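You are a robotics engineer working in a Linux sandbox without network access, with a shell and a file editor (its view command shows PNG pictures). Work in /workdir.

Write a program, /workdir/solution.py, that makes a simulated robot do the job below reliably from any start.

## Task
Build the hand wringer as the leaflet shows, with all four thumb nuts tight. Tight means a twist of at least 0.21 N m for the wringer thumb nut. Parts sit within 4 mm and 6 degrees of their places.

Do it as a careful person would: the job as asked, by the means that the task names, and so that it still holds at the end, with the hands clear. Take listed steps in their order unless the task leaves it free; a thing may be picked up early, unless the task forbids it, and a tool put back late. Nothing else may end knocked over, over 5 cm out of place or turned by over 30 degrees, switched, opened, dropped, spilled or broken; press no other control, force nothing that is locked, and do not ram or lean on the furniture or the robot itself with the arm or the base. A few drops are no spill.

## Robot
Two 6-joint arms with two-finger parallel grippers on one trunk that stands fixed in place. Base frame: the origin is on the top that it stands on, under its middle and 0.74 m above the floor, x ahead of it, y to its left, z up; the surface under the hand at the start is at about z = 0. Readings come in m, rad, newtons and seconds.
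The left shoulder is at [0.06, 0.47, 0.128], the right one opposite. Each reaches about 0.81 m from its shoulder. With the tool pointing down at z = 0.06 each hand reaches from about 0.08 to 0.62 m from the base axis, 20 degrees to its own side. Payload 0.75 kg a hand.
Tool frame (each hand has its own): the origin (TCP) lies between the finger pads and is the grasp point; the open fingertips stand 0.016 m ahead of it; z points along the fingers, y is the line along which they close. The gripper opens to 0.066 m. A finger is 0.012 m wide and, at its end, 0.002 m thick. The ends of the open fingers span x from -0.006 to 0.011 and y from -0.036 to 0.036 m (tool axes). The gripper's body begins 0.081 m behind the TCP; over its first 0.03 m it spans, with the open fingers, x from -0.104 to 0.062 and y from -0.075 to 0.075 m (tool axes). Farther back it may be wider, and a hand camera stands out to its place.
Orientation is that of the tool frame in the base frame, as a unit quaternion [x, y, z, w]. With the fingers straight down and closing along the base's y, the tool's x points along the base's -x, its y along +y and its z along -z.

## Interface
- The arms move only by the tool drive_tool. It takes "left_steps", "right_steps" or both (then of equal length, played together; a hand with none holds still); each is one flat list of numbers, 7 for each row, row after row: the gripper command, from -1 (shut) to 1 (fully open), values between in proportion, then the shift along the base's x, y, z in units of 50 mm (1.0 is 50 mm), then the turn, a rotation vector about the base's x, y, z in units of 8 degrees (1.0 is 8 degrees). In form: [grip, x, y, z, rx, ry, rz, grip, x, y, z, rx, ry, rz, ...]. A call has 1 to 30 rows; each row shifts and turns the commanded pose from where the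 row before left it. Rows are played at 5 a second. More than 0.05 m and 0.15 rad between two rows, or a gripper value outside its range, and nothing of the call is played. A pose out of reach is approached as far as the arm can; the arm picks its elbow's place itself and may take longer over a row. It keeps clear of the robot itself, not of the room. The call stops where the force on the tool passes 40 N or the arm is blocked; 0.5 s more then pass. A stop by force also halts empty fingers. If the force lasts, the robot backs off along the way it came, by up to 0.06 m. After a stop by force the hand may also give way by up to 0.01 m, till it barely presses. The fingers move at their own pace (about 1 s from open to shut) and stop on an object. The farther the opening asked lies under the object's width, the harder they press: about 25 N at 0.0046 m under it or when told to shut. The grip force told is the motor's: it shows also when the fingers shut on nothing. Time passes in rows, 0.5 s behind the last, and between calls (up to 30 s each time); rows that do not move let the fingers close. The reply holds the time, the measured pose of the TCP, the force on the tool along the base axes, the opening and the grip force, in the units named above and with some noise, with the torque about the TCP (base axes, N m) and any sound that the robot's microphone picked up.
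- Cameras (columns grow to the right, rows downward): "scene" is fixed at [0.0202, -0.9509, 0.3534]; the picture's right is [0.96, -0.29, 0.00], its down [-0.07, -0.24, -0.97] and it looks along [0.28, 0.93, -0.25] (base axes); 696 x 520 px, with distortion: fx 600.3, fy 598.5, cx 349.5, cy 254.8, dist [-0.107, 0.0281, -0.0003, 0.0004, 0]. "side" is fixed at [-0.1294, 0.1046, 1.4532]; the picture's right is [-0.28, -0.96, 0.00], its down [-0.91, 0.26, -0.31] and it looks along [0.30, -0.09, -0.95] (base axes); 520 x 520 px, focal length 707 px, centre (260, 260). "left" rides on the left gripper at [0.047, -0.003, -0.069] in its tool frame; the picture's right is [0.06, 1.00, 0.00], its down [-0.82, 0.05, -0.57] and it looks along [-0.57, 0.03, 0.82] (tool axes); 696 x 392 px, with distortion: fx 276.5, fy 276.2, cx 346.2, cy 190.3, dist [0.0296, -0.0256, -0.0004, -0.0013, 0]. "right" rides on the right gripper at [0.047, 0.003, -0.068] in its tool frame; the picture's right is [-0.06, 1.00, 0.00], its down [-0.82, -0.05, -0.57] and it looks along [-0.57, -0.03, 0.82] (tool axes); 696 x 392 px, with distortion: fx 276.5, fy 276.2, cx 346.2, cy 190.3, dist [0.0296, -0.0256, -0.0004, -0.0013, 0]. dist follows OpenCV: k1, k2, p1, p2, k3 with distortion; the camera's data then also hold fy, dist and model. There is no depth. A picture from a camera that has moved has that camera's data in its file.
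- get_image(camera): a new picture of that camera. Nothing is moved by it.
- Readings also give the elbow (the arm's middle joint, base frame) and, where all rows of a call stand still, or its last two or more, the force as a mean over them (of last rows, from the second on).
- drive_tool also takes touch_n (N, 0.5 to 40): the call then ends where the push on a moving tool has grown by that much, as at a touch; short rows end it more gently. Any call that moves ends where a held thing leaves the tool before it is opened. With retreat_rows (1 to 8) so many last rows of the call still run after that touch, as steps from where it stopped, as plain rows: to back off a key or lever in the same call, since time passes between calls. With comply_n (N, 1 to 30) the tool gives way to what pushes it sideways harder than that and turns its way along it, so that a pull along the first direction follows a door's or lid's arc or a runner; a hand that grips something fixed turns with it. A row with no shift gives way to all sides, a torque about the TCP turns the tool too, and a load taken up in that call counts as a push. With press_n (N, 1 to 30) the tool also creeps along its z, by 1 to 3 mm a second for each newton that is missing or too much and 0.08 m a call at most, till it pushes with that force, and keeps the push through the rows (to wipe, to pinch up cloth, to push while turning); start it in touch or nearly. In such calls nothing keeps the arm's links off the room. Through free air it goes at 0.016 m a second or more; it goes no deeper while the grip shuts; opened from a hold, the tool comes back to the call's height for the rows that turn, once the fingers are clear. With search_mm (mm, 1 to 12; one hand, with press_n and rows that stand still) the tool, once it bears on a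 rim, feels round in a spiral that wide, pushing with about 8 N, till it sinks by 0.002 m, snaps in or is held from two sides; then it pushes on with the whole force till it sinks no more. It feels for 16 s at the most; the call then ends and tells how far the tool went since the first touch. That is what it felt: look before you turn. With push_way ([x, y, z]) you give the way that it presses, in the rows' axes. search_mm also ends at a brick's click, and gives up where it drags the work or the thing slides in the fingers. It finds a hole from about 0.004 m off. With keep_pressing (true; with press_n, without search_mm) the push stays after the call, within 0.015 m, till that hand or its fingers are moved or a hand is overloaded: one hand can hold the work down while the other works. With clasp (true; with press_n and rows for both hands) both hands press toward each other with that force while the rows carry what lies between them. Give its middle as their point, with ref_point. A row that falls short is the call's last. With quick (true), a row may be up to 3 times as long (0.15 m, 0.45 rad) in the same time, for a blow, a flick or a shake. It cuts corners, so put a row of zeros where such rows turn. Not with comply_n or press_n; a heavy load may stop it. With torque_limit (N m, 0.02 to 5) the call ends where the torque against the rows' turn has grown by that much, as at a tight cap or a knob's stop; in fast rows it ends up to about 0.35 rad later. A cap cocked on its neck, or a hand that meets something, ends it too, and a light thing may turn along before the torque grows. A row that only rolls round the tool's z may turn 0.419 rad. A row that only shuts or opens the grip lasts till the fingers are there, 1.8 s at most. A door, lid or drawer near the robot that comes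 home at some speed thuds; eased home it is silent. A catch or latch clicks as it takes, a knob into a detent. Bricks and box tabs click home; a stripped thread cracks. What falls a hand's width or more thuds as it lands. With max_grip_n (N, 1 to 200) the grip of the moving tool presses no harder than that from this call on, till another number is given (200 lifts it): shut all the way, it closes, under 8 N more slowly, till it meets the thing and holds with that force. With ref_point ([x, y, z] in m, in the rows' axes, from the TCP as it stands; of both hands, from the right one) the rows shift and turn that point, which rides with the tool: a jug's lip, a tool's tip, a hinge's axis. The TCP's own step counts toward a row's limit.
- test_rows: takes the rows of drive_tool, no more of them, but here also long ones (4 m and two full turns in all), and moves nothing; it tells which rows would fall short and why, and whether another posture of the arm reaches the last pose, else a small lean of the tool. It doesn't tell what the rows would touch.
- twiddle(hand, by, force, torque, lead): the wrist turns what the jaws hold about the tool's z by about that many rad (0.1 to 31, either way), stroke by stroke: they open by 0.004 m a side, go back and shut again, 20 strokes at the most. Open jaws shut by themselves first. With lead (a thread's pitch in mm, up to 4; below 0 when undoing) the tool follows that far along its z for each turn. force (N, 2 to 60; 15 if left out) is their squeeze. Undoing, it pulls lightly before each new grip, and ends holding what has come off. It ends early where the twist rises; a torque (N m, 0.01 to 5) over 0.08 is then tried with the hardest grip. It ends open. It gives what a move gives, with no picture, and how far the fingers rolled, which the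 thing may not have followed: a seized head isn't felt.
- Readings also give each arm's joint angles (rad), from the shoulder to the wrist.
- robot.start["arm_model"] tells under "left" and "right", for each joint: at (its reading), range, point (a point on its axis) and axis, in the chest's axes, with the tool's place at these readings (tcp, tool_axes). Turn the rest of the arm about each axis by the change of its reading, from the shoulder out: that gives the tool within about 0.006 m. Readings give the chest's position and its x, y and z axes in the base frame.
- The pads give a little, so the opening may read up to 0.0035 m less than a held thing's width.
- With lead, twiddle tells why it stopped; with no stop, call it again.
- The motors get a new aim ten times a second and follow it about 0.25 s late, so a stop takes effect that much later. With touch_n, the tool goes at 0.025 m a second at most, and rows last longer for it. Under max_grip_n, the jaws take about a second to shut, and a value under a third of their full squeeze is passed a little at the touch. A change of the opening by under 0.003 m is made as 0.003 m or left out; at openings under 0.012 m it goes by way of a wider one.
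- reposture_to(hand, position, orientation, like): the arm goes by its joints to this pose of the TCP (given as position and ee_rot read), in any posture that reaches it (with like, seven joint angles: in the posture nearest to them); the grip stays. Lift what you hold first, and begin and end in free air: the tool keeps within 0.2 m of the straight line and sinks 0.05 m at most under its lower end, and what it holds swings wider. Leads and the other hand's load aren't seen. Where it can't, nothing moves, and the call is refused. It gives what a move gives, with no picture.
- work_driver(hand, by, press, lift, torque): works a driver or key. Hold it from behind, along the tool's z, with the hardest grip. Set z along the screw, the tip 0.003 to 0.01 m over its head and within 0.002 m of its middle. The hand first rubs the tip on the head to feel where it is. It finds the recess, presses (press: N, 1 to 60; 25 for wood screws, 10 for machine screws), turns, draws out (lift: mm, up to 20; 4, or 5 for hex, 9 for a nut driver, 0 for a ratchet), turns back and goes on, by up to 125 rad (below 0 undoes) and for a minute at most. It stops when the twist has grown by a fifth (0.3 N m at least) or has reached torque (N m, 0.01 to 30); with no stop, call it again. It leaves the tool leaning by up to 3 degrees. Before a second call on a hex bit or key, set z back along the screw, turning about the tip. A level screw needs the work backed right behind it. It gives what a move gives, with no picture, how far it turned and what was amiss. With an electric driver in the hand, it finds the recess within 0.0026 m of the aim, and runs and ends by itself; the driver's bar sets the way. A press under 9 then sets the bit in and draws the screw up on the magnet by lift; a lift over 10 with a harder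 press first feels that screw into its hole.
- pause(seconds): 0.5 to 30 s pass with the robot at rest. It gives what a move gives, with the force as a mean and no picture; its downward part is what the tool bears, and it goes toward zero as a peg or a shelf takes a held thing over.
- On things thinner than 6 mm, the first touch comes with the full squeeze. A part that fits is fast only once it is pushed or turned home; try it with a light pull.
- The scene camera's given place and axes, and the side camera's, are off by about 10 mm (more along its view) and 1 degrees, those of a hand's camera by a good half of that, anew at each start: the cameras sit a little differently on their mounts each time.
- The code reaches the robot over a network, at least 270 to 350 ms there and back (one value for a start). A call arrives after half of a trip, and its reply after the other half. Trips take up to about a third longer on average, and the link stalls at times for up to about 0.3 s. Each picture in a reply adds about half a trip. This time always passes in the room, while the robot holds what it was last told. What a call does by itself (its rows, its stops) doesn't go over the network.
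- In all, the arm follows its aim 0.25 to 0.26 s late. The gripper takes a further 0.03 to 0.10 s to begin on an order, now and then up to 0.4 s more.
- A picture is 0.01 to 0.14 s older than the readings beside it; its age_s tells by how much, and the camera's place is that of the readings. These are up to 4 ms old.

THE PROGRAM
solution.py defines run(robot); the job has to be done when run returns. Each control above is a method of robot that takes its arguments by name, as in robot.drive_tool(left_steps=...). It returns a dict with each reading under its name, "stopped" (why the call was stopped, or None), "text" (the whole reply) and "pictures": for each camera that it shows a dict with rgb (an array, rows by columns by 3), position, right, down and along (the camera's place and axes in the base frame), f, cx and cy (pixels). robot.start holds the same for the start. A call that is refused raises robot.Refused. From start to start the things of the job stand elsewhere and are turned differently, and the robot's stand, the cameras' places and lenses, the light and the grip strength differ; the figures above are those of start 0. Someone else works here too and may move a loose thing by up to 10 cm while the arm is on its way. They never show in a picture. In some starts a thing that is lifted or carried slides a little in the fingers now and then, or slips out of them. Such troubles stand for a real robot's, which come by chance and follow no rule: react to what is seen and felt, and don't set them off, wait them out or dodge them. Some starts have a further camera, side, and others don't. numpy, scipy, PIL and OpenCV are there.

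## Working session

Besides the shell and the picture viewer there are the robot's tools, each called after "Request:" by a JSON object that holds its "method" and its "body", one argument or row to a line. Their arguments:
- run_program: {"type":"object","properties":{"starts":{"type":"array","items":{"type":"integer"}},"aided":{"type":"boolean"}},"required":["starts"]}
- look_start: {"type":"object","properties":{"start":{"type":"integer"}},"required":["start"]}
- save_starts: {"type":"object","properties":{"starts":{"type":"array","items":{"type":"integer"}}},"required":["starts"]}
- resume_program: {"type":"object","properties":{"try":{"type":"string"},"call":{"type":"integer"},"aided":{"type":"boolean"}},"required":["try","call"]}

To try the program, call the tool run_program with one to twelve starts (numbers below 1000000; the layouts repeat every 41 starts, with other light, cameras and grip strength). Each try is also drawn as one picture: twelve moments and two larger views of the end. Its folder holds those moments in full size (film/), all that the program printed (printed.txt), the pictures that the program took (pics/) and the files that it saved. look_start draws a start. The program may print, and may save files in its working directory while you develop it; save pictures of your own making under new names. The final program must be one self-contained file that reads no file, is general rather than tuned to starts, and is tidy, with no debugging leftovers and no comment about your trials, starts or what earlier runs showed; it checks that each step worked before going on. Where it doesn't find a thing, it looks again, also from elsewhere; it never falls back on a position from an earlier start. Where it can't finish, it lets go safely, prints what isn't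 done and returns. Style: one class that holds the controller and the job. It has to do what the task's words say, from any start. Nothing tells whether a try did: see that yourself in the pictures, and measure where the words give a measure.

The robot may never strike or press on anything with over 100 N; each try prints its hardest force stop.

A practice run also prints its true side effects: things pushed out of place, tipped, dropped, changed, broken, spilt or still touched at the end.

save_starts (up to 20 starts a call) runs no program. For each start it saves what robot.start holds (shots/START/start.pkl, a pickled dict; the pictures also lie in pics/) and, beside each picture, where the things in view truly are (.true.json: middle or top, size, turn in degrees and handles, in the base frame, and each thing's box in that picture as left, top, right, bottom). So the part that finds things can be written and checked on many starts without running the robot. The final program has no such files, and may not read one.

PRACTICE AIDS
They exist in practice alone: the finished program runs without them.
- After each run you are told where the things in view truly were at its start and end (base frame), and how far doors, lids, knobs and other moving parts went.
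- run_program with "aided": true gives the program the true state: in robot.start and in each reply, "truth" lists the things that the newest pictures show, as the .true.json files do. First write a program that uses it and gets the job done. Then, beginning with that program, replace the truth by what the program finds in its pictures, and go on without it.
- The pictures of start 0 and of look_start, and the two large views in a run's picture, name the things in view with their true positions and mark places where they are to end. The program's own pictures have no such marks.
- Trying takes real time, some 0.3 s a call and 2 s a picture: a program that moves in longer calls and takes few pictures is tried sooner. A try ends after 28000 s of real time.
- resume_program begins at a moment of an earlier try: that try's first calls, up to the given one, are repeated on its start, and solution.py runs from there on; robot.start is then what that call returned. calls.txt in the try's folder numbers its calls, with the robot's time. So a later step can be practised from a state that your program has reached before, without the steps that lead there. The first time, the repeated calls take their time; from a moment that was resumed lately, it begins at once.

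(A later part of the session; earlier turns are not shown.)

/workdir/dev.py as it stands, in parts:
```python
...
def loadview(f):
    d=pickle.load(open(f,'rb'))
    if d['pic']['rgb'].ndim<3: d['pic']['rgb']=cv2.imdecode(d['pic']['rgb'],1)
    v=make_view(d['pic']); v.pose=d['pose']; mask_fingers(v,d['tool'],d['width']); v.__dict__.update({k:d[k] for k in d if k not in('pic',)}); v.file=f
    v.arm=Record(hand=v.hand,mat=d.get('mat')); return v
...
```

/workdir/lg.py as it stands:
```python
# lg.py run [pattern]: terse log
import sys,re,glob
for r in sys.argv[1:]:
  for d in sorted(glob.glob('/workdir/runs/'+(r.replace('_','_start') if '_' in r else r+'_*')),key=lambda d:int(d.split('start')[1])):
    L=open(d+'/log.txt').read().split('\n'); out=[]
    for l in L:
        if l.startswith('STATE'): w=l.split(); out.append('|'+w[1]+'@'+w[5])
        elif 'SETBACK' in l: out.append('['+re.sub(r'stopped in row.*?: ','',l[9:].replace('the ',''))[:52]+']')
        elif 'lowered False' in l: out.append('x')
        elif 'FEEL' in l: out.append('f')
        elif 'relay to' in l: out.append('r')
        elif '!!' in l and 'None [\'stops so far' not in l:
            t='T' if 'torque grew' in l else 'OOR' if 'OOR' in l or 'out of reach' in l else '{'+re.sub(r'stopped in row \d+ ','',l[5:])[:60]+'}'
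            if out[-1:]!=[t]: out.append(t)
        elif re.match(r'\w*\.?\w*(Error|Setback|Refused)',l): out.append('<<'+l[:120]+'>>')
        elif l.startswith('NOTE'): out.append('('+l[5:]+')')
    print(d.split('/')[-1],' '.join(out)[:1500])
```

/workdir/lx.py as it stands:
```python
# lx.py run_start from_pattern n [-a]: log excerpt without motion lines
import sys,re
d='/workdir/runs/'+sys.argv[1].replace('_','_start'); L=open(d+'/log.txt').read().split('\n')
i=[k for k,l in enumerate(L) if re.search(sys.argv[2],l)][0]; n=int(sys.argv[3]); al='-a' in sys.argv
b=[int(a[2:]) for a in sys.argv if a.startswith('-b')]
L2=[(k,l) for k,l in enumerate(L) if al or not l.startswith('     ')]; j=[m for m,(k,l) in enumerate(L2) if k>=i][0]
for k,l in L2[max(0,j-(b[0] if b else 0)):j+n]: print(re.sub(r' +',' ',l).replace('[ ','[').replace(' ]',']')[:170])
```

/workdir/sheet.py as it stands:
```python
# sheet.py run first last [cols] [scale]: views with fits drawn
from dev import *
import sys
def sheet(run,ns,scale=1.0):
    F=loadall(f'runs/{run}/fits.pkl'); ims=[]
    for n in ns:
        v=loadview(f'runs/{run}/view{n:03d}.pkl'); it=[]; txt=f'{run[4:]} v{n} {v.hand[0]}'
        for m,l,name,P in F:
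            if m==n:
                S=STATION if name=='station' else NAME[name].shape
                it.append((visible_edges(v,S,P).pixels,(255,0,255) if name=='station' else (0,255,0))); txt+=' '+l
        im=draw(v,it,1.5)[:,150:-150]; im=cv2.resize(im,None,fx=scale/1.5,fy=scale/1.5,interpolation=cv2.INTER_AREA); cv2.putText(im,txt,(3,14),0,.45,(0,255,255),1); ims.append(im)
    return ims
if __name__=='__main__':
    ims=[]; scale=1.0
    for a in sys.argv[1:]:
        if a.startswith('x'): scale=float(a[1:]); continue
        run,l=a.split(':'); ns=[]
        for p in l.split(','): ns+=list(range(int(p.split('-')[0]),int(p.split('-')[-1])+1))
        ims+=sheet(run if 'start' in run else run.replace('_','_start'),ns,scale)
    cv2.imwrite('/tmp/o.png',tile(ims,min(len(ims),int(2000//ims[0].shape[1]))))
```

```bash
cd /workdir && python lg.py 018
```

```text
018_start2 |cal@43 |drip0@198 (aside tall) r |drive0@300 |tall0@363 f |tall1@418 |pressure0@472 |short0@534 r f |short1@625 [short bearing block cannot be put anywhere with this] r [short bearing block lies otherwise than it seemed] |rubber0@751 f [rubber buffer is not in fingers as it should be] [rubber buffer is not in fingers as it should be] [rubber buffer is not in fingers as it should be] [rubber buffer is not in fingers as it should be] (notinplace) [rubber buffer has not stayed in its place] f [rubber buffer is not in fingers as it should be] [rubber buffer is not in fingers as it should be] <<vis.Setback: the rubber buffer is not in the fingers as it should be>> <<RuntimeError: too many setbacks>>
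018_start4 |cal@52 |drip0@138 x |drive0@240 |tall0@303 |tall1@358 r r |pressure0@513 x |short0@606 |short1@668 |rubber0@724 f x x x [rubber buffer does not go into its place] (base [0.0.0.][0.0.0.]) |rubber1@913 |rubber2@981 |rubber3@1041 r r r |yoke0@1209 r |thumb0@1340 f f f |thumb1@1406 |thumb2@1460 f |thumb3@1512 |nuts@1558 |end@1565
018_start5 |cal@48 |drip0@184 |drive0@252 |tall0@317 r |tall1@408 |pressure0@478 |short0@537 |short1@589 |rubber0@642 |rubber1@703 |rubber2@759 |rubber3@808 |yoke0@857 |thumb0@917 f |thumb1@980 |thumb2@1041 {#450 (right hand): the held thing left the tool; the command} [right arm was stopped: held thing left tool; command] (base [0.0.0.][0.0.0.]) [thumb nut lies otherwise than it seemed] [thumb nut lies otherwise than it seemed] |thumb3@1146 [no hand can get at a thumb nut] (makeroom thumb nut) r f |nuts@1248 |end@1255
018_start7 |cal@46 |drip0@216 |drive0@289 |tall0@355 r |tall1@445 [no hand can get at a tall bearing block] (makeroom tall bearing block) [no hand can get at a tall bearing block] (makeroom tall bearing block) [no hand can get at a tall bearing block] (makeroom tall bearing block) r |pressure0@579 |short0@651 r |short1@744 |rubber0@800 |rubber1@871 f |rubber2@946 {#403 (right hand): the held thing left the tool; the command} [right arm was stopped: held thing left tool; command] {#404 (right hand): the held thing left the tool; the command} [right arm was stopped: held thing left tool; command] (base [0.0.0.][0.0.0.]) r r [a straight way is out of left arm's reach] [a straight way is out of left arm's reach] r |rubber3@1328 [no hand can get at a rubber buffer] (makeroom rubber buffer) [no hand can get at a rubber buffer] (makeroom rubber buffer) r |yoke0@1450 |thumb0@1526 |thumb1@1570 |thumb2@1625 |thumb3@1671 |nuts@1721 |end@1730
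018_start9 |cal@49 |drip0@112 |drive0@189 |tall0@245 r |tall1@331 |pressure0@385 |short0@449 r |short1@530 |rubber0@583 |rubber1@649 r [rubber buffer is no longer where it was] |rubber2@763 |rubber3@814 |yoke0@856 |thumb0@910 |thumb1@956 |thumb2@1000 |thumb3@1046 |spin@1084 (spun) |spin@1242 (spun) |spin@1384 (spun) |spin@1527 (spun) T (snug) T (snug) T (snug) T (snug) T (tight) T (tight) T (tight) T (tight) |end@2084
018_start13 |cal@46 |drip0@117 |drive0@190 |tall0@251 |tall1@298 f x |pressure0@386 |short0@450 r |short1@544 f x f |rubber0@631 x |rubber1@724 |rubber2@776 [rubber buffer lies otherwise than it seemed] [fingers did not close on rubber buffer as they shoul] |rubber3@883 |yoke0@943 |thumb0@1002 f |thumb1@1054 |thumb2@1106 |thumb3@1149 r f |nuts@1230 |end@1239
018_start14 |cal@45 |drip0@110 {#50 (left hand): the held thing left the tool; the commanded} [left arm was stopped: held thing left tool; commande] (base [0.0.0.][0.0.0.]) |drive0@221 |tall0@282 r |tall1@384 f |pressure0@454 |short0@515 r |short1@601 f x |rubber0@686 |rubber1@746 |rubber2@800 x |rubber3@885 |yoke0@943 |thumb0@1004 |thumb1@1066 |thumb2@1112 |thumb3@1154 |spin@1193 (spun) |spin@1346 (spun) |spin@1509 (spun) |spin@1660 (spun) T (snug) {#675 (right hand): the force on the tool passed its limit at} [right arm was stopped: force on tool passed its limi] (base [0.0.0.][0.0.0.]) T (snug) T (snug) T (tight) T (tight) T (snug) T (tight) {#801 (right hand): the force on the tool passed its limit at} [right arm was stopped: force on tool passed its limi] (base [52.11.80.][0.0.-5.5]) [fingers did not close on a thumb nut as they should] [fingers did not close on a thumb nut as they should] |end@2367
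018_start18 |cal@50 |drip0@316 |drive0@614 |tall0@674 r r |tall1@1537 r |pressure0@1744 |short0@1807 r f |short1@1909 |rubber0@1974 |rubber1@2029 x <<RuntimeError: time up>>
018_start19 |cal@45 |drip0@136 |drive0@204 |tall0@270 r |tall1@361 f |pressure0@432 |short0@490 r f f |short1@602 r |rubber0@695 x |rubber1@768 |rubber2@820 |rubber3@875 OOR [fingers did not close on rubber buffer as they shoul] |yoke0@968 f f |thumb0@1044 |thumb1@1101 |thumb2@1159 |thumb3@1199 OOR [fingers did not close on thumb nut as they should] OOR [fingers did not close on thumb nut as they should] OOR [fingers did not close on thumb nut as they should] OOR [fingers did not close on thumb nut as they should] OOR [fingers did not close on thumb nut as they should] OOR [fingers did not close on thumb nut as they should] OOR [fingers did not close on thumb nut as they should] <<vis.Setback: the fingers did not close on the thumb nut as they should>> <<RuntimeError: too many setbacks>>
018_start21 |cal@47 |drip0@115 |drive0@184 |tall0@245 r |tall1@336 |pressure0@391 |short0@456 r |short1@533 f |rubber0@593 (notinplace) |rubber1@692 r {#338 (left hand): the held thing left the tool; the commande} [left arm was stopped: held thing left tool; commande] f f x f x [rubber buffer does not go into its place] {#376 None ['heard: thud']} (base [0.0.0.][0.0.0.]) r |rubber2@1066 [rubber buffer is not in fingers as it should be] [rubber buffer is not in fingers as it should be] [rubber buffer is not in fingers as it should be] [rubber buffer does not go into its place] (base [0.0.0.][0.0.0.]) [rubber buffer is not in fingers as it should be] x [rubber buffer is not in fingers as it should be] [rubber buffer does not go into its place] <<vis.Setback: the rubber buffer does not go into its place>> <<RuntimeError: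 too many setbacks>>
018_start25 |cal@46 |drip0@150 |drive0@206 (notinplace) |tall0@327 r f f |tall1@426 [no hand can get at a tall bearing block] (makeroom tall bearing block) [no hand can get at a tall bearing block] (makeroom tall bearing block) r |pressure0@538 x x x [pressure roller does not go into its place] (base [0.0.0.][0.0.0.]) x |short0@763 f |short1@822 f x f x |rubber0@929 x |rubber1@1019 |rubber2@1073 |rubber3@1122 |yoke0@1179 |thumb0@1251 |thumb1@1298 {#563 (right hand): the held thing left the tool; the command} [right arm was stopped: held thing left tool; command] (base [0.0.0.][0.0.0.]) |thumb2@1388 f |thumb3@1438 [thumb nut lies otherwise than it seemed] {#631 (right hand): the held thing left the tool; the command} [right arm was stopped: held thing left tool; command] (base [0.0.0.][0.0.0.]) |nuts@1520 |end@1526
018_start35 |cal@46 |drip0@134 |drive0@199 |tall0@260 r |tall1@355 r r |pressure0@491 |short0@553 r f |short1@657 [short bearing block is no longer where it was] |rubber0@728 |rubber1@796 |rubber2@854 |rubber3@904 x |yoke0@972 |thumb0@1031 |thumb1@1097 r |thumb2@1182 |thumb3@1228 |nuts@1269 |end@1276
```

```bash
cd /workdir && python lx.py 018_2 'STATE rubber0' 45; python sheet.py x1.0 018_2:95-100,106-109
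```

```text
STATE rubber0 call 320 t 751 cpu 90
 plan rubber buffer left cost 1.70 [366.9 -117.6 18.7] up [0. -0. 1.] lean 38 w18 cpu 0.6
 examine v96 rubber buffer True 0.95 [2.2 -0.3 0.1] [-0. -0. -0.]
 grip v97l 0.75 share 0.94 [-0.8 0.3 2.6] [0.3 -0.2 0.2] T[-11.2 1.8 3.3] t0
 grip v98l 0.77 share 0.94 [0.4 0.2 0.4] [-0.3 -0.3 -0.2] T[-7.2 1.4 1.] t1
 aim v98 [-0.7 -1.5 2.2] [-0.1 -0.3 -0.1] lean 38 off [-7.8 -14. -0.3]
 entry [0.1 0.3 0.9] [-0. -0.3 -0.]
 grip v99l 0.66 share 0.90 [0.1 0.1 0.1] [-0.1 1.9 -0.1] T[-6.9 0.9 1.4] t4
 entered True [0.2 0.2 6.] [-2.3 0.9 0.3] calls 2
 FEEL [1.9 1.2 6.9] [-1. -0. 0.5] -> [2.2 0.4 6.3] [-0.6 -0.5 0.5]
 grip v100l 0.20 share 0.53 [9.9 0.1 9.5] [0.3 14.6 0.2] T[5.8 22.9 34.9] t90
 SETBACK the rubber buffer is not in the fingers as it should be
 grip v101l 0.30 share 0.95 [4.7 0.6 10.7] [-0.5 9.6 -0.4] T[5.6 20.2 38.8] t90
 aim v101 [-0.2 -1. 0.2] [0. 0.1 0.2] lean 26 off [-4.7 -7.1 -9.6]
 entry [0.1 -0.2 1.5] [-0.2 -0.2 0.]
 grip v102l 0.22 share 0.69 same T[0.8 14.5 42.9] t80
 SETBACK the rubber buffer is not in the fingers as it should be
 grip v103l 0.23 share 0.96 [0.1 -0.6 0.] [0.6 0.2 0.3] T[-0.1 15.4 42.3] t80
 SETBACK the rubber buffer is not in the fingers as it should be
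 examine v104 rubber buffer True 0.57 [-14.3 15. -0.4] [-56. 42. -14.]
 plan rubber buffer left cost 2.87 [383.6 -171.3 18.6] up [-0. 0. -1.] lean 45 w18 cpu 0.2
 examine v105 rubber buffer True 0.96 [3.8 -2.7 0.2] [0. 0. 0.]
 grip v106l 0.75 share 0.87 [-1.4 0.5 2.6] [0. -0.6 0.] T[-11.6 2.4 3.6] t0
 grip v107l 0.71 share 0.86 [-0.1 -0. 0.2] [0. 0.1 0.] T[-6.3 1.9 2.2] t0
 aim v107 [0. -0.8 1.3] [-0.2 -0.1 -0.] lean 45 off [-8.8 -13.4 -0.6]
 entry [-0. 0.3 -0.7] [0.1 0.3 -0.]
 grip v108l 0.60 share 0.85 [1.6 -0. -1.5] [-0. 3.1 -0.] T[-6.6 1.4 3.7] t6
 entered True [2.4 2.2 4.5] [-3. 1.4 0.2] calls 3
 grip v109l 0.24 share 0.48 [0.1 -0.2 -1.2] [-0.2 -0.8 -0.2] T[-3.2 7.5 6.7] t83
 SETBACK the rubber buffer is not in the fingers as it should be
 grip v110l 0.27 share 0.73 [-1.6 -0. -10.2] [-0.1 -3.7 -0.1] T[-6.4 1.1 1.4] t83
 aim v110 [0.7 -1. 1.3] [-0.2 0.1 -0.1] lean 46 off [-2.8 -5.7 7.5]
 entry [0.9 1.5 -1.1] [0.1 -0.2 -0.2]
 grip v111l 0.29 share 0.65 [0.1 -0.2 0.1] [-0.1 -0.1 -0.1] T[-6.9 1.9 2.8] t86
 entered True [1.3 0.8 4.4] [-0.5 0.3 0.4] calls 2
 grip v112l 0.57 share 0.62 [-7.4 -0.8 -10.4] [-0.7 -11. -0.7] T[-7.5 1.6 7.3] t173
 lowered True [6.9 10.1 1.5] [9.8 -4.6 0.2]
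 inplace v113 False 0.38 share 0.63 [0.8 1.2 -0.2] [-0.1 0. -0.] T[-12.1 55.5 -118.8] t90
NOTE notinplace
 SETBACK the rubber buffer has not stayed in its place
 found rubber buffer [458.5 203.4 17.7] up [1. -0. 0.]
 plan rubber buffer left cost 4.24 [458.5 203.4 17.7] up [1. -0. 0.] lean 45 w18 cpu 0.4
 examine v118 rubber buffer True 0.96 [-1.6 0.9 -0.6] [-0. 0. 2.2]
 grip v119l 0.72 share 0.72 [0.3 0.2 0.4] [0.2 -0.9 0.2] T[-8.5 -1.2 0.4] t90
 grip v120l 0.70 share 0.72 [-0. 0.3 0.3] [0.2 1.4 0.2] T[-7.5 1. -0.6] t2
```

View /tmp/o.png

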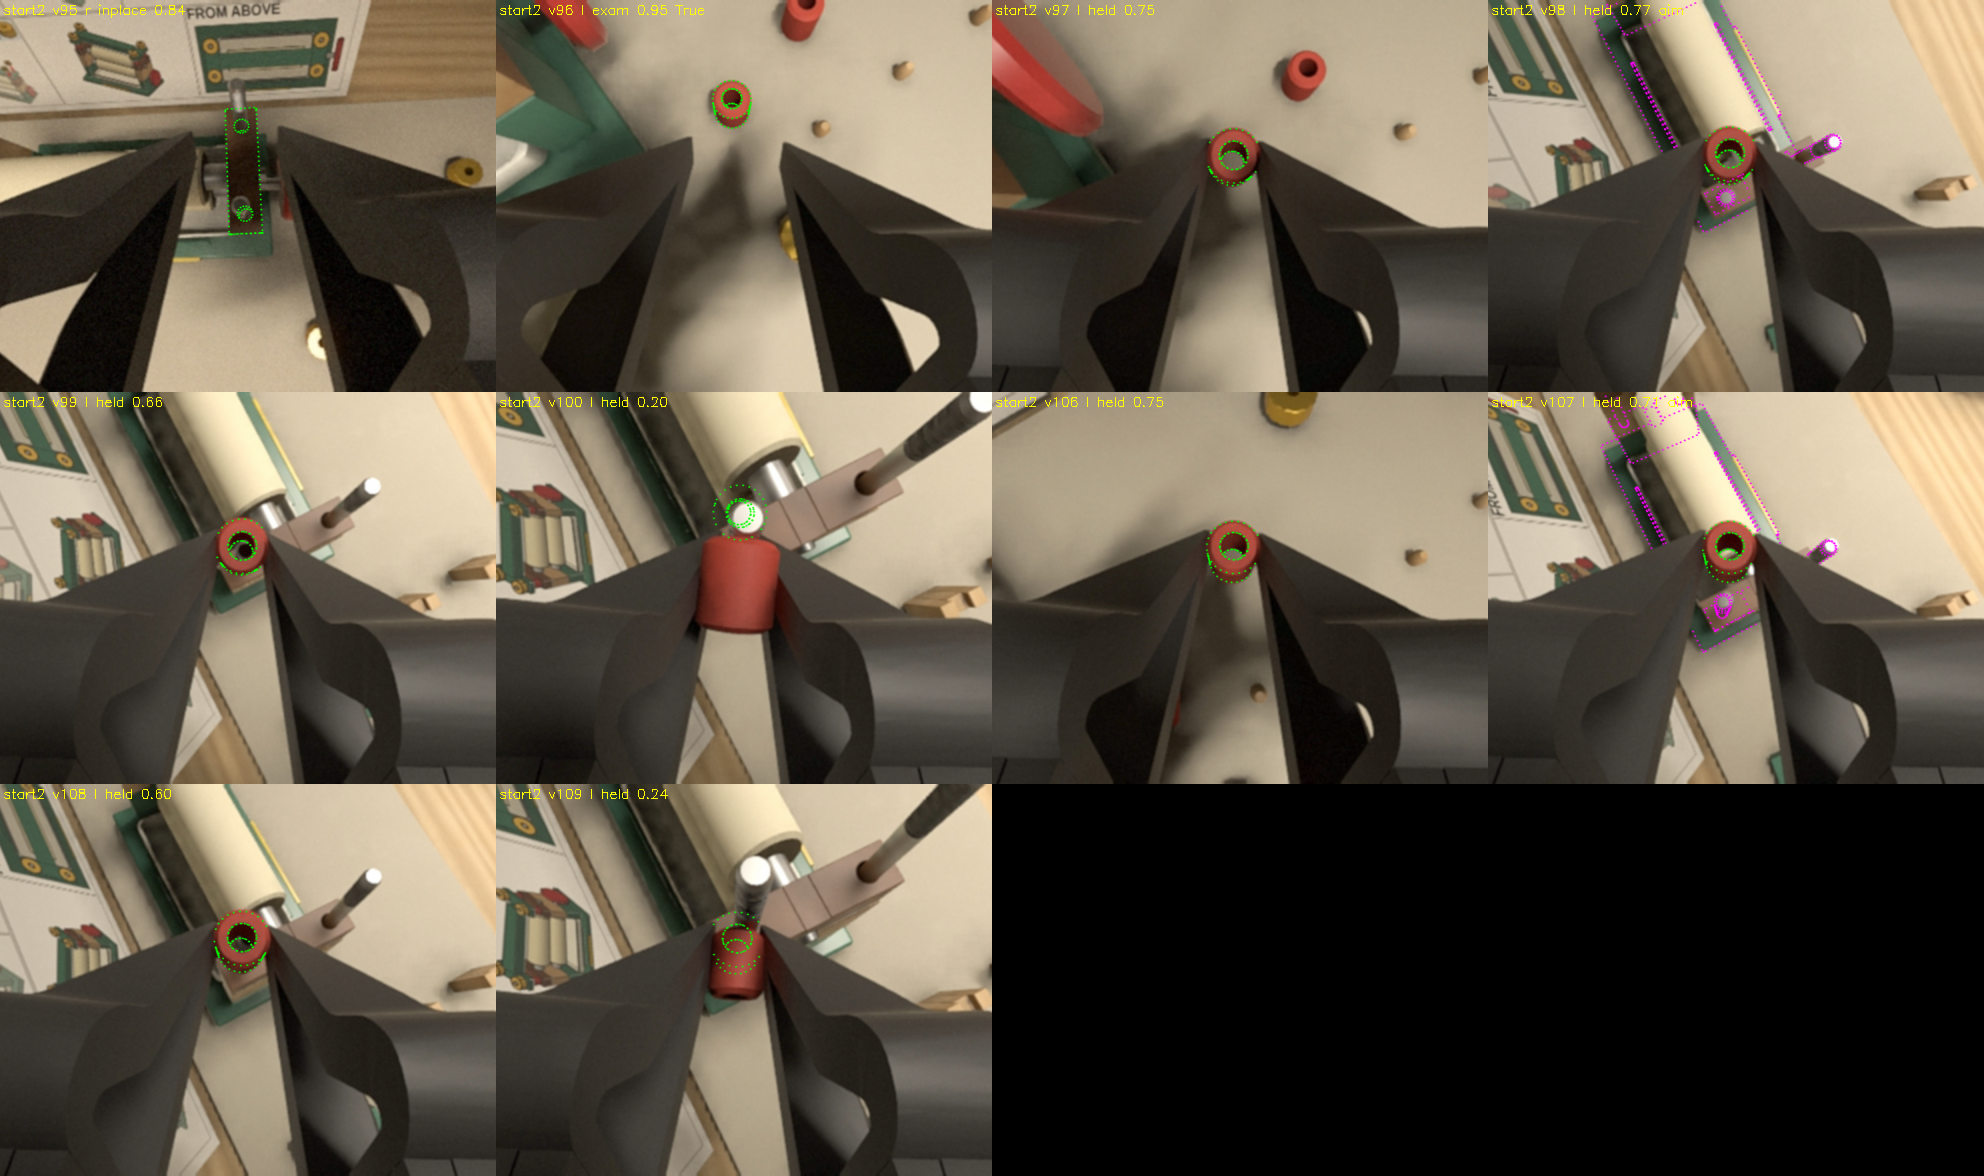

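```bash
cd /workdir && cat src/c_pic.py src/k_find.py
```

```text
# ---------------------------------------------------------------- pictures

def make_view(picture):
    """A picture without lens distortion, with the camera's stated pose (x right, y down, z ahead)."""
    focal = np.array([picture['f'], picture.get('fy', picture['f'])])
    centre = np.array([picture['cx'], picture['cy']], float)
    matrix = np.array([[focal[0], 0, centre[0]], [0, focal[1], centre[1]], [0, 0, 1]])
    rgb = np.asarray(picture['rgb'], np.float32)
    size = rgb.shape[1::-1]
    maps = cv2.initUndistortRectifyMap(matrix, np.array(picture.get('dist', [0.0] * 5), float), None, matrix, size,
                                       cv2.CV_32FC1)
    rgb = np.clip(cv2.remap(rgb, *maps, cv2.INTER_CUBIC, borderMode=cv2.BORDER_REPLICATE), 0, 255)
    framed = (maps[0] > 1) & (maps[0] < size[0] - 2) & (maps[1] > 1) & (maps[1] < size[1] - 2)
    u, _, v = np.linalg.svd(np.c_[picture['right'], picture['down'], picture['along']])
    return Record(rgb=cv2.GaussianBlur(rgb, (0, 0), 0.6), focal=focal, centre=centre, framed=framed, usable=framed,
                  pose=frame(picture['position'], u @ v), mount=frame(), width=0)


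def halved(view):
    if not hasattr(view, 'half'):
        view.half = Record(rgb=cv2.pyrDown(view.rgb), focal=view.focal / 2, centre=view.centre / 2, pose=view.pose,
                           usable=view.usable[::2, ::2], arm=view.arm)
    return view.half


def project(view, points):
    seen = carry(inverse(view.pose), points)
    return seen[..., :2] / np.maximum(seen[..., 2:], 1e-3) * view.focal + view.centre


def sight(view, pixels):
    """The directions that the pixels look along."""
    flat = (np.asarray(pixels, float) - view.centre) / view.focal
    return np.concatenate([flat, np.ones(flat.shape[:-1] + (1,))], -1) @ view.pose[:3, :3].T


def point_at_height(view, pixels, height):
    ray = sight(view, pixels)
    return view.pose[:3, 3] + ray * (height - view.pose[2, 3]) / np.minimum(ray[..., 2:], -1e-3)


def sample(image, pixels):
    flat = np.asarray(pixels, np.float32).reshape(-1, 2)
    padded = np.zeros((-(-len(flat) // 256) * 256 or 256, 2), np.float32)
    padded[:len(flat)] = flat
    values = cv2.remap(image, padded.reshape(-1, 256, 2), None, cv2.INTER_LINEAR, borderMode=cv2.BORDER_REPLICATE)
    return values.reshape(len(padded), -1)[:len(flat)].reshape(np.shape(pixels)[:-1] + image.shape[2:])


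def falls_on(mask, pixels):
    column, row = np.round(pixels).astype(int).T
    height, width = mask.shape
    within = (column >= 0) & (column < width) & (row >= 0) & (row < height)
    return within & mask[np.clip(row, 0, height - 1), np.clip(column, 0, width - 1)]


def is_in_sight(view, points):
    """Which points show in the picture: beside the fingers, or between them."""
    seen, pixels = carry(inverse(view.pose), points), project(view, points)
    between = abs(carry(view.mount, seen)[:, 1]) < view.width / 2
    return (seen[:, 2] > 0.02) & (falls_on(view.usable, pixels) | between & falls_on(view.framed, pixels))


def silhouette(view, shape, pose, corner=(0, 0), size=None):
    """Which pixels the shape covers, in a window of the picture."""
    mask = np.zeros(view.usable.shape if size is None else size[::-1], np.uint8)
    for hull in shape.hulls:
        pixels = np.clip(project(view, carry(pose, hull)) - corner, -4000, 4000)
        cv2.fillConvexPoly(mask, cv2.convexHull(np.round(pixels * 8).astype(np.int32)), 1, cv2.LINE_8, 3)
    return mask


def visible_edges(view, shape, pose, covers=()):
    """The edge samples of a shape that show in a view, where other things (with shape and pose) may cover them."""
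    eye = carry(inverse(pose), view.pose[:3, 3])
    points, along = edge_samples(shape, eye)
    facing = ~blocked(shape, points, eye)
    placed = carry(pose, points)
    index = np.flatnonzero(facing & is_in_sight(view, placed))
    for cover in covers:
        back = inverse(cover.pose)
        index = index[~blocked(cover.shape, carry(back, placed[index]), carry(back, view.pose[:3, 3]), 0.7 * MM)]
    pixels = project(view, placed[index])
    run = project(view, carry(pose, points[index] + along[index] * 0.1 * MM)) - pixels
    extent = np.linalg.norm(run, axis=1) * shape.spacing / (0.1 * MM)
    return Record(index=index, points=points[index], pixels=pixels, normals=unit(run)[:, ::-1] * (1, -1),
                  weights=np.clip(extent / 4, 0.05, 1), extent=extent, share=len(index) / max(1, facing.sum()))


def crowds(edges):
    """How many edges of a shape run together at each sample, so that they count as one in the picture."""
    gaps = edges.pixels[:, None].astype(np.float32) - edges.pixels.astype(np.float32)
    across = (gaps * edges.normals[:, None]).sum(-1)
    near = (abs(across) < 1.5) * np.maximum(1 - np.sqrt((gaps ** 2).sum(-1)) / 8, 0) * (edges.normals @ edges.normals.T) ** 2
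    return np.maximum(near @ np.minimum(edges.extent, 8) / 8, 1)


def contrast(change, level):
    """How marked a change of colour is at a given colour; a change of tint counts more than one of shade."""
    level = level + 12
    power = (level ** 2).sum(-1)
    shade = (change * level).sum(-1) / power
    return np.sqrt(shade ** 2 + 2.5 ** 2 * ((change - shade[..., None] * level) ** 2).sum(-1) / power), np.sqrt(power)


def find_edges(view, edges, reach):
    """For each edge sample the three likeliest edges in the picture: their offsets along the normal and strengths."""
    offsets = np.arange(-reach - 1, reach + 1.01, 0.5)
    line = edges.pixels[:, None] + offsets[None, :, None] * edges.normals[:, None]
    aside = edges.normals[:, None, ::-1] * (1.2, -1.2)
    colours = sum(sample(view.rgb, line + k * aside) for k in (-1, 0, 1)) / 3
    strength, level = contrast(colours[:, 2:] - colours[:, :-2], colours[:, 1:-1])
    sharpness = strength * level
    before, here, after, offsets = sharpness[:, :-2], sharpness[:, 1:-1], sharpness[:, 2:], offsets[2:-2]
    peaks = np.where((here > before) & (here >= after), strength[:, 1:-1], 0)
    exact = offsets + 0.25 * (before - after) / np.minimum(before - 2 * here + after, -1e-9)
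    best = np.argsort(-peaks * np.exp(-0.5 * (offsets / reach) ** 2), axis=1)[:, :3]
    strength = np.take_along_axis(peaks, best, 1)
    edges.offsets = np.where(strength > 0, np.take_along_axis(exact, best, 1), 99)
    edges.strengths = strength ** 2 / (strength ** 2 + 0.05 ** 2)
    return edges


def edge_slopes(view, edges, pose, pivot):
    """How each edge sample moves across its edge in the picture as the shape shifts, or turns about a pivot."""
    placed = carry(pose, edges.points)
    seen = carry(inverse(view.pose), placed)
    scaled = edges.normals * view.focal / seen[:, 2:]
    slope = np.c_[scaled, -(scaled * seen[:, :2]).sum(1) / seen[:, 2]] @ view.pose[:3, :3].T
    return np.c_[slope, np.cross(placed - pivot, slope)]


def edge_misfit(view, edges, pose, spread):
    """How far each sample at this pose lies from its likeliest edge, and how much that counts."""
    moved = ((project(view, carry(pose, edges.points)) - edges.pixels) * edges.normals).sum(1)
    gaps = edges.offsets - moved[:, None]
    likely = edges.strengths / (1 + (gaps / spread) ** 2) ** 2
    pick = np.arange(len(gaps)), likely.argmax(1)
    return gaps[pick], likely[pick] * edges.weights


def firmness(shift_mm, turn_degrees, axes=np.eye(3)):
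    """How firmly a pose is believed, from its likely errors along and about the given axes."""
    spread = np.r_[np.broadcast_to(shift_mm, 3) * MM, np.radians(np.broadcast_to(turn_degrees, 3))]
    basis = np.kron(np.eye(2), axes)
    return basis @ np.diag(spread ** -2.0) @ basis.T


def fit_pose(view, shape, pose, belief, covers=(), reach=6, believed=None):
    """Moves a shape till its edges lie on those of the picture, starting within reach pixels of them."""
    believed = pose if believed is None else believed
    stages = [(r, max(0.7, r / 2.5 - 0.2)) for r in (16, 11, 8, 5, 3.5, 2.5, 2) if r <= max(reach, 2.5)]
    for width, spread in stages:
        edges = visible_edges(view, shape, pose, covers)
        if len(edges.index) < 8:
            return Record(pose=pose, firmness=np.zeros((6, 6)), support=0.0, share=0.0)
        find_edges(view, edges, width)
        for _ in range(3):
            (gaps, weights), slopes = edge_misfit(view, edges, pose, spread), edge_slopes(view, edges, pose, pose[:3, 3])
            weighted = slopes.T * weights * 0.5 / spread ** 2
            pose = nudged(pose, np.linalg.solve(weighted @ slopes + belief,
                                                weighted @ gaps + belief @ step_between(pose, believed)))
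    edges.weights = edges.weights / crowds(edges)
    return Record(pose=pose, firmness=weighted @ slopes, share=edges.share,
                  support=edge_misfit(view, edges, pose, 1.5)[1].sum() / edges.weights.sum())


# ---------------------------------------------------------------- finding things in pictures

SURE, DOUBTFUL = 0.64, 0.5


def ramp(values, low, high):
    return np.clip((values - low) / (high - low), 0, 1)


def tints_of(rgb):
    """Redness, yellowness and lightness, as logarithms."""
    red, green, blue = np.moveaxis(np.log(rgb + 6), -1, 0)
    return np.stack([red - green, green - blue, green], -1)


def mat_tints(views, station):
    grid = carry(station, [(x, y, 0) for x in np.arange(-0.22, 0.09, 0.01) for y in np.arange(-0.4, 0.4, 0.01)])
    seen = [(view, project(view, grid)) for view in views]
    return np.median(np.concatenate([tints_of(sample(view.rgb, pixels[falls_on(view.usable, pixels)]))
                                     for view, pixels in seen]), axis=0)


def likeness_of(view, colour):
    """How much each pixel looks like one of the parts' colours, judged against the mat as this camera shows it."""
    if not hasattr(view, 'colours'):
        red, yellow, light = np.moveaxis(tints_of(view.rgb) - view.arm.mat.astype(np.float32), -1, 0)
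        scarlet, brass = ramp(red - 0.3 * yellow, 0.3, 0.5), ramp(yellow - red, 0.16, 0.34)
        shade = cv2.blur(np.dstack([light * view.usable, view.usable]), (int(view.focal[0] * 0.4),) * 2)
        bright = ramp(light - shade[..., 0] / (shade[..., 1] + 1e-3), 0.03, 0.25)
        brown = ramp(red - 0.6 * yellow, 0.05, 0.11) * (1 - scarlet)
        view.colours = {'red': scarlet, 'brown': brown, 'green': ramp(-red, 0.15, 0.3),
                        'brass': np.maximum(brass, ramp(view.rgb[..., 1], 238, 250)) * ramp(red, -0.3, -0.15),
                        'tan': ramp(red, 0.04, 0.11) * (1 - scarlet) * (1 - brass) * (1 - 0.8 * brown),
                        'cream': bright * ramp(-red, -0.09, -0.04) * ramp(red, -0.2, -0.13),
                        'white': ramp(-yellow, 0.02, 0.08) * ramp(light, -0.9, -0.3)}
        view.colours['cream and red'] = np.maximum(view.colours['cream'], scarlet)
    return view.colours[colour] * view.usable


def search_station(view, pose, reach):
    likeness = likeness_of(view, 'green')
    for slide, yaws in ((reach, (-10, -5, 0, 5, 10)), (0.02, (-2, 0, 2))):
        pose, score = max((match_shape(view, STATION, frame(pose[:3, 3], yawed(yaw) @ pose[:3, :3]), likeness, slide)
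                           for yaw in yaws), key=lambda each: each[1])
    return pose, score


def fit_station(view, pose, covers=()):
    """The best of several fits, since the base's many parallel edges can catch a single one."""
    belief, scatter = firmness(20, 4), np.random.default_rng(0).normal(0, [4 * MM] * 3 + [0.02] * 3, (6, 6))
    best = max((fit_pose(view, STATION, pose, belief, covers, reach) for reach in (5, 16)), key=lambda fit: fit.support)
    for step in scatter:
        best = max(best, fit_pose(view, STATION, nudged(best.pose, step), belief, covers, 8), key=lambda fit: fit.support)
    return best


def grounded(station, shape, pose):
    """The pose raised or lowered till the shape rests on the table, the mat or the rollers' cradles."""
    x, y, z = carry(inverse(station) @ pose, probes_of(shape)).T
    floor = np.where((x > MAT.low[0]) & (x < MAT.high[0]) & (abs(y) < MAT.high[1]), 0, -MAT_TOP)
    floor[(abs(abs(x + 0.14) - 0.04) < 0.015) & (abs(abs(y - 0.29) - 0.096) < 0.003)] = CRADLE_SEAT
    return shifted(pose, Z * (floor - z).max())


def covers_of(view, things, pose, radius):
    """Those things that may hide something of this size at this pose."""
    def spread(centre, size):
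        return np.degrees(np.arcsin(min(1, size / np.linalg.norm(centre - eye))))

    eye, found = view.pose[:3, 3], []
    for each in things:
        centre, size = carry(each.pose, (each.shape.low + each.shape.high) / 2), radius_of(each.shape)
        if angle_between(centre - eye, pose[:3, 3] - eye) < spread(centre, size) + spread(pose[:3, 3], radius):
            found.append(each)
    return found


def rated(view, kind, fit):
    """The fit with a rating of how well edges and colour bear it out."""
    def likeness_within(shape, colour):
        inner = (silhouette(view, shape, fit.pose) > 0) & view.usable
        outer = (cv2.dilate(inner.view(np.uint8), np.ones((7, 7))) > inner) & view.usable
        return [likeness_of(view, colour)[area].sum() / max(area.sum(), 20) for area in (inner, outer)]

    within, around = likeness_within(kind.shape, kind.colour)
    marked = min(within, likeness_within(*kind.mark)[0]) if kind.mark else within
    fit.rating = (fit.support + 0.15 * (within - around)) * min(1, 2.5 * marked) * min(1, 0.45 + fit.share)
    return fit


def fit_lying(view, kind, station, pose, covers, reach=6):
    """Fits a part that rests on the ground; it counts as level unless a slight slant fits clearly better."""
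    for width in (reach, 3.5):
        fit = fit_pose(view, kind.shape, pose, firmness((15, 15, 1.5), (12, 12, 20)), covers, width,
                       grounded(station, kind.shape, pose))
        pose = fit.pose
    ups = kind.rest_ups @ pose[:3, :3].T
    up = ups[ups[:, 2].argmax()]
    if angle_between(up, Z) < 10:
        pose = grounded(station, kind.shape, frame(pose[:3, 3], swing(up, Z) @ pose[:3, :3]))
        level = fit_pose(view, kind.shape, pose, firmness((15, 15, 1), (0.15, 0.15, 20)), covers, 5)
        fit = level if level.support > fit.support - 0.06 else fit
    return rated(view, kind, fit)


def search_part(view, kind, station, spot, reach, things):
    """The best fit of a kind of part within reach of a spot, however it lies."""
    def matches(picture, poses, slide):
        likeness = likeness_of(picture, kind.colour)
        found = [match_shape(picture, kind.shape, grounded(station, kind.shape, pose), likeness, slide) for pose in poses]
        return [pose for pose, _ in sorted(found, key=lambda each: -each[1])]

    radius, rough = radius_of(kind.shape), view
    while radius * rough.focal[0] > 45 * np.linalg.norm(spot - view.pose[:3, 3]):
        rough = halved(rough)
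    coarse = matches(rough, frame(spot, kind.attitudes), reach)[:4]
    fine = [matches(view, [frame(pose[:3, 3], yawed(yaw) @ pose[:3, :3]) for yaw in (-5, 0, 5)], 0.008)[0] for pose in coarse]
    covers = covers_of(view, things, frame(spot), radius + reach)
    return max((fit_lying(view, kind, station, pose, covers) for pose in fine), key=lambda fit: fit.rating)


def rating_in_all(views, kind, station, pose, things):
    """The mean rating of a pose over the views that show the most of it, from nearest by."""
    def shown(view):
        return visible_edges(view, kind.shape, pose).share ** 2 / np.linalg.norm(view.pose[:3, 3] - pose[:3, 3])

    views = sorted(views, key=shown)[-3:]
    fits = [fit_lying(view, kind, station, pose, covers_of(view, things, pose, radius_of(kind.shape)), 4) for view in views]
    return np.average([fit.rating for fit in fits], weights=[(shown(view) * fit.share) ** 2 + 1e-9 for view, fit in zip(views, fits)])


def hunting_ground(view, kind, station, things, near):
    """Where a view shows the table, free of known things, and how much each spot there hints at a kind of part."""
    small = halved(view)
    ground = point_at_height(small, np.dstack(np.indices(small.usable.shape)[::-1]), 0.02)
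    x, y, _ = np.moveaxis(carry(inverse(station), ground), -1, 0)
    distance = np.linalg.norm(ground - view.pose[:3, 3], axis=-1)
    free = small.usable & (x > -0.36) & (x < 0.25) & (abs(y) < 0.58) & (distance < 0.42)
    for each in things:
        free &= cv2.dilate(silhouette(small, each.shape, each.pose), np.ones((5, 5))) == 0
    field = cv2.pyrDown(edge_field(view)) * free[..., None]
    layers = np.dstack([field, np.linalg.norm(field, axis=-1), likeness_of(small, kind.colour) * free])
    size = int(min(radius_of(kind.shape), 0.07) * small.focal[0] / view.pose[2, 3]) | 1
    layers = cv2.blur(cv2.blur(layers, (size, size)), (size, size))
    varied = np.maximum(layers[..., 2] - 0.85 * np.linalg.norm(layers[..., :2], axis=-1), 0)
    favour = 1 - distance + (0 if near is None else 2 * np.exp(-np.sum((ground - near)[..., :2] ** 2, axis=-1) / 0.05 ** 2))
    return Record(view=view, ground=ground, hints=layers[..., 3] * np.sqrt(varied) * favour * free)


def hunt(views, kind, station, things, count, near=None):
    """Fits of up to so many parts of a kind that the views show besides the known things."""
    grounds, fits = [hunting_ground(view, kind, station, things, near) for view in views], []
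    radius = radius_of(kind.shape)
    for attempt in range(2 * count + len(views) + 2):
        best = max(grounds, key=lambda each: each.hints.max())
        if best.hints.max() < 0.04 or sum(fit.rating > SURE for fit in fits) >= count:
            break
        spot = best.ground.reshape(-1, 3)[best.hints.argmax()]
        if attempt < 2 and near is not None and np.linalg.norm(spot - near) < radius:
            fit = search_part(best.view, kind, station, near, 0.02, things)
        else:
            fit = search_part(best.view, kind, station, spot, 0.7 * radius + 0.005, things)
        best.hints *= np.linalg.norm(best.ground - spot, axis=-1) > 0.7 * min(radius, 0.06)
        if fit.rating > DOUBTFUL:
            fit.rating = rating_in_all(views, kind, station, fit.pose, things)
        if fit.rating > DOUBTFUL:
            rivals = [each for each in fits if overlap(kind.shape, fit.pose, each.pose)]
            if all(fit.rating > each.rating for each in rivals):
                fits = [each for each in fits if all(each is not rival for rival in rivals)] + [fit]
            for each in grounds if fit.rating > SURE else [best]:
                each.hints *= cv2.dilate(silhouette(halved(each.view), kind.shape, fit.pose), np.ones((5, 5))) == 0
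    return sorted(fits, key=lambda fit: -fit.rating)[:count]


def overlap(shape, pose, other):
    return np.mean(distance_to(shape, carry(inverse(other) @ pose, probes_of(shape))) < 1 * MM) > 0.1


def aligned(kind, pose, reference):
    """Of the poses that look the same, the one nearest to a reference."""
    variants = pose @ kind.symmetries
    pose = variants[np.einsum('nij,ij->n', variants[:, :3, :3], reference[:3, :3]).argmax()]
    if kind.spin is None:
        return pose
    return frame(pose[:3, 3], swing(reference[:3, :3] @ kind.spin, pose[:3, :3] @ kind.spin) @ reference[:3, :3])


def fit_held(view, kind, tool, held, covers):
    """Fits a part in the fingers. The farther it would have slid or swung on the pads, the better it has to fit."""
    radius, pads, believed = radius_of(kind.shape), carry(tool, PAD), tool @ held
    swings = np.linspace(-0.45, 0.45, 2 * int(max(0.45 * radius / (2 * MM), 4)) + 1)
    steps = np.arange(-5, 6) * 2 * MM
    slides = np.array(list(product([0] if kind.ledge else steps, [0], steps))) @ tool[:3, :3].T
    swung = np.array([frame(pads, turn(tool[:3, 1] * angle)) @ shifted(believed, -pads) for angle in swings])
    starts = likeliest(view, kind.shape, shifted(swung[:, None], slides).reshape(-1, 4, 4), believed, covers, 3)
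    near, wide = (firmness((0.1 if kind.ledge else slide, 0.7, slide), np.array([1.5, swing, 1.5]) * min(1, 0.04 / radius), tool[:3, :3])
                  for slide, swing in ((0.5, 1.5), (2.5, 6)))
    fits = [fit_pose(view, kind.shape, believed, near, covers, 5)]
    fits += [fit_pose(view, kind.shape, start, wide, covers, 8) for start in (believed, *starts)]

    def merit(fit):
        slid, swung = gap_between(believed, fit.pose)
        return fit.support - 0.05 * (fit is not fits[0]) - 6 * slid - 0.002 * swung

    return max(fits, key=merit)
```

```bash
cd /workdir && cat src/f_calib.py; python -c "
from dev import *
v=loadview('runs/018_start2/view098.pkl')
for t in v.truth: print(t)
"
```

```text
# ---------------------------------------------------------------- where the hands truly are

# An arm's errors: offsets of its joints (rad), how they bend under torque (rad / N m), and a step of the camera's mount.
ERROR_SPREAD = np.r_[0.01, 0.01, 0.012, 0.03, 0.03, 0.05, 1e-6, 0.001, 0.0015, 0.004, 0.004, 1e-6,
                     [0.5 * MM] * 3, [0.005] * 3]


def true_joints(arm, joints, errors):
    return joints + errors[:6] + errors[6:12] * gravity_torques(arm, joints)


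def true_tool(arm, joints):
    return linkage(arm, true_joints(arm, joints, arm.errors)).tool


def readings_for(arm, poses):
    """The joint readings at which the tool truly takes the poses, and how far they stay within the arm's range."""
    wanted, spare = joints_for(arm, poses)
    joints = wanted - (true_joints(arm, wanted, arm.errors) - wanted)
    within = np.minimum(joints - arm.limits[:, 0], arm.limits[:, 1] - joints).min(-1) - 0.03
    return joints, np.min([spare, within, joints[..., 2] - arm.bend - 0.38], axis=0)


def find_bias(views):
    """Where the pictures' data have the camera on the tool, and by how much the readings of position lie off these data."""
    slopes = np.concatenate([np.c_[view.reading[:3, :3], np.eye(3)] for view in views] + [0.3 * np.eye(6)[3:]])
    offsets = np.concatenate([view.stated[:3, 3] - view.reading[:3, 3] for view in views] + [np.zeros(3)])
    return np.split(np.linalg.lstsq(slopes, offsets, rcond=None)[0], 2)


def camera_mount(arm, errors):
    """The camera's pose on the tool; the step turns it about the fingertips, whose place in the picture is well known."""
    return frame(errors[12:15], turn(errors[15:18])) @ arm.mount


def make_sighting(arm, view, fit):
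    """What a fit of the station in one view tells about the arm."""
    back = np.kron(np.eye(2), view.pose[:3, :3].T)
    firm = back @ fit.firmness @ back.T
    firm = firm @ np.linalg.inv(np.eye(6) + np.linalg.inv(firmness(0.6, 0.08)) @ firm)
    values, vectors = np.linalg.eigh((firm + firm.T) / 2)
    return Record(arm=arm, joints=view.joints, seen=inverse(view.pose) @ fit.pose,
                  root=(vectors * np.sqrt(np.maximum(values, 0))).T)


def calibrate(arms, sightings, station):
    """Fits both arms' errors and the station's place to all sightings; returns the station's pose."""
    spread = np.r_[ERROR_SPREAD, ERROR_SPREAD, 0.1, 0.1, 0.1]

    def placed(values):
        return frame((values[36], values[37], MAT_TOP), turn(Z * values[38]))

    def misfits(values):
        rows = [(values - np.r_[np.zeros(36), start[36:]]) / spread]
        for arm, errors in zip(arms, (values[:18], values[18:36])):
            own = [each for each in sightings if each.arm is arm]
            if own:
                tools = linkage(arm, true_joints(arm, np.array([each.joints for each in own]), errors)).tool
                expected = np.linalg.inv(tools @ camera_mount(arm, errors)) @ placed(values)
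                steps = step_between(expected, np.array([each.seen for each in own]))
                rows.append(np.einsum('nij,nj->ni', np.array([each.root for each in own]), steps).ravel())
        return np.concatenate(rows)

    start = np.r_[arms[0].errors, arms[1].errors, station[:2, 3], np.radians(heading(station[:, 0]))]
    values = least_squares(misfits, start, x_scale=spread, loss='soft_l1', f_scale=2.5, max_nfev=12).x
    arms[0].errors, arms[1].errors = values[:18], values[18:36]
    return placed(values)


{'name': 'drip pan', 'centre': [0.425, 0.05, 0.032], 'size': [0.172, 0.085, 0.017], 'yaw': 90.0, 'tilt': 0, 'foot_top_z': [0.023, 0.04]}
{'name': 'drive roller', 'centre': [0.424, 0.036, 0.064], 'size': [0.25, 0.062, 0.062], 'yaw': -90.0, 'tilt': 11, 'foot_top_z': [0.028, 0.101]}
{'name': 'pressure roller', 'centre': [0.423, 0.049, 0.105], 'size': [0.224, 0.04, 0.04], 'yaw': 90.0, 'tilt': 11, 'foot_top_z': [0.082, 0.129]}
{'name': 'tall bearing block', 'centre': [0.424, -0.049, 0.085], 'size': [0.02, 0.08, 0.041], 'yaw': 90.0, 'tilt': 0, 'foot_top_z': [0.065, 0.106]}
{'name': 'short bearing block', 'centre': [0.423, -0.048, 0.116], 'size': [0.02, 0.08, 0.02], 'yaw': -90.0, 'tilt': 0, 'foot_top_z': [0.106, 0.126]}
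{'name': 'tall bearing block', 'centre': [0.424, 0.148, 0.085], 'size': [0.02, 0.08, 0.041], 'yaw': -90.0, 'tilt': 0, 'foot_top_z': [0.065, 0.106]}
{'name': 'short bearing block', 'centre': [0.424, 0.147, 0.116], 'size': [0.02, 0.08, 0.02], 'yaw': -90.0, 'tilt': 0, 'foot_top_z': [0.106, 0.126]}
{'name': 'wringer yoke', 'centre': [0.445, 0.401, 0.019], 'size': [0.222, 0.08, 0.02], 'yaw': 84.0, 'tilt': 0, 'foot_top_z': [0.009, 0.029]}
{'name': 'rubber buffer', 'centre': [0.445, 0.136, 0.204], 'size': [0.018, 0.018, 0.02], 'yaw': -92.0, 'tilt': 1, 'foot_top_z': [0.194, 0.215]}
{'name': 'rubber buffer', 'centre': [0.448, -0.362, 0.019], 'size': [0.018, 0.018, 0.02], 'yaw': -147.0, 'tilt': 0, 'foot_top_z': [0.009, 0.029]}
{'name': 'rubber buffer', 'centre': [0.376, -0.173, 0.019], 'size': [0.018, 0.018, 0.02], 'yaw': -175.0, 'tilt': 0, 'foot_top_z': [0.009, 0.029]}
{'name': 'rubber buffer', 'centre': [0.195, -0.345, 0.019], 'size': [0.018, 0.018, 0.02], 'yaw': 135.0, 'tilt': 0, 'foot_top_z': [0.009, 0.029]}
{'name': 'wringer thumb nut', 'centre': [0.192, -0.183, 0.017], 'size': [0.028, 0.028, 0.015], 'yaw': -107.0, 'tilt': 0, 'foot_top_z': [0.009, 0.024]}
{'name': 'wringer thumb nut', 'centre': [0.266, -0.357, 0.017], 'size': [0.028, 0.028, 0.015], 'yaw': 120.0, 'tilt': 0, 'foot_top_z': [0.009, 0.024]}
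{'name': 'wringer thumb nut', 'centre': [0.284, -0.11, 0.017], 'size': [0.028, 0.028, 0.015], 'yaw': -104.0, 'tilt': 0, 'foot_top_z': [0.009, 0.024]}
{'name': 'wringer thumb nut', 'centre': [0.435, -0.263, 0.017], 'size': [0.028, 0.028, 0.015], 'yaw': 148.0, 'tilt': 0, 'foot_top_z': [0.009, 0.024]}
```

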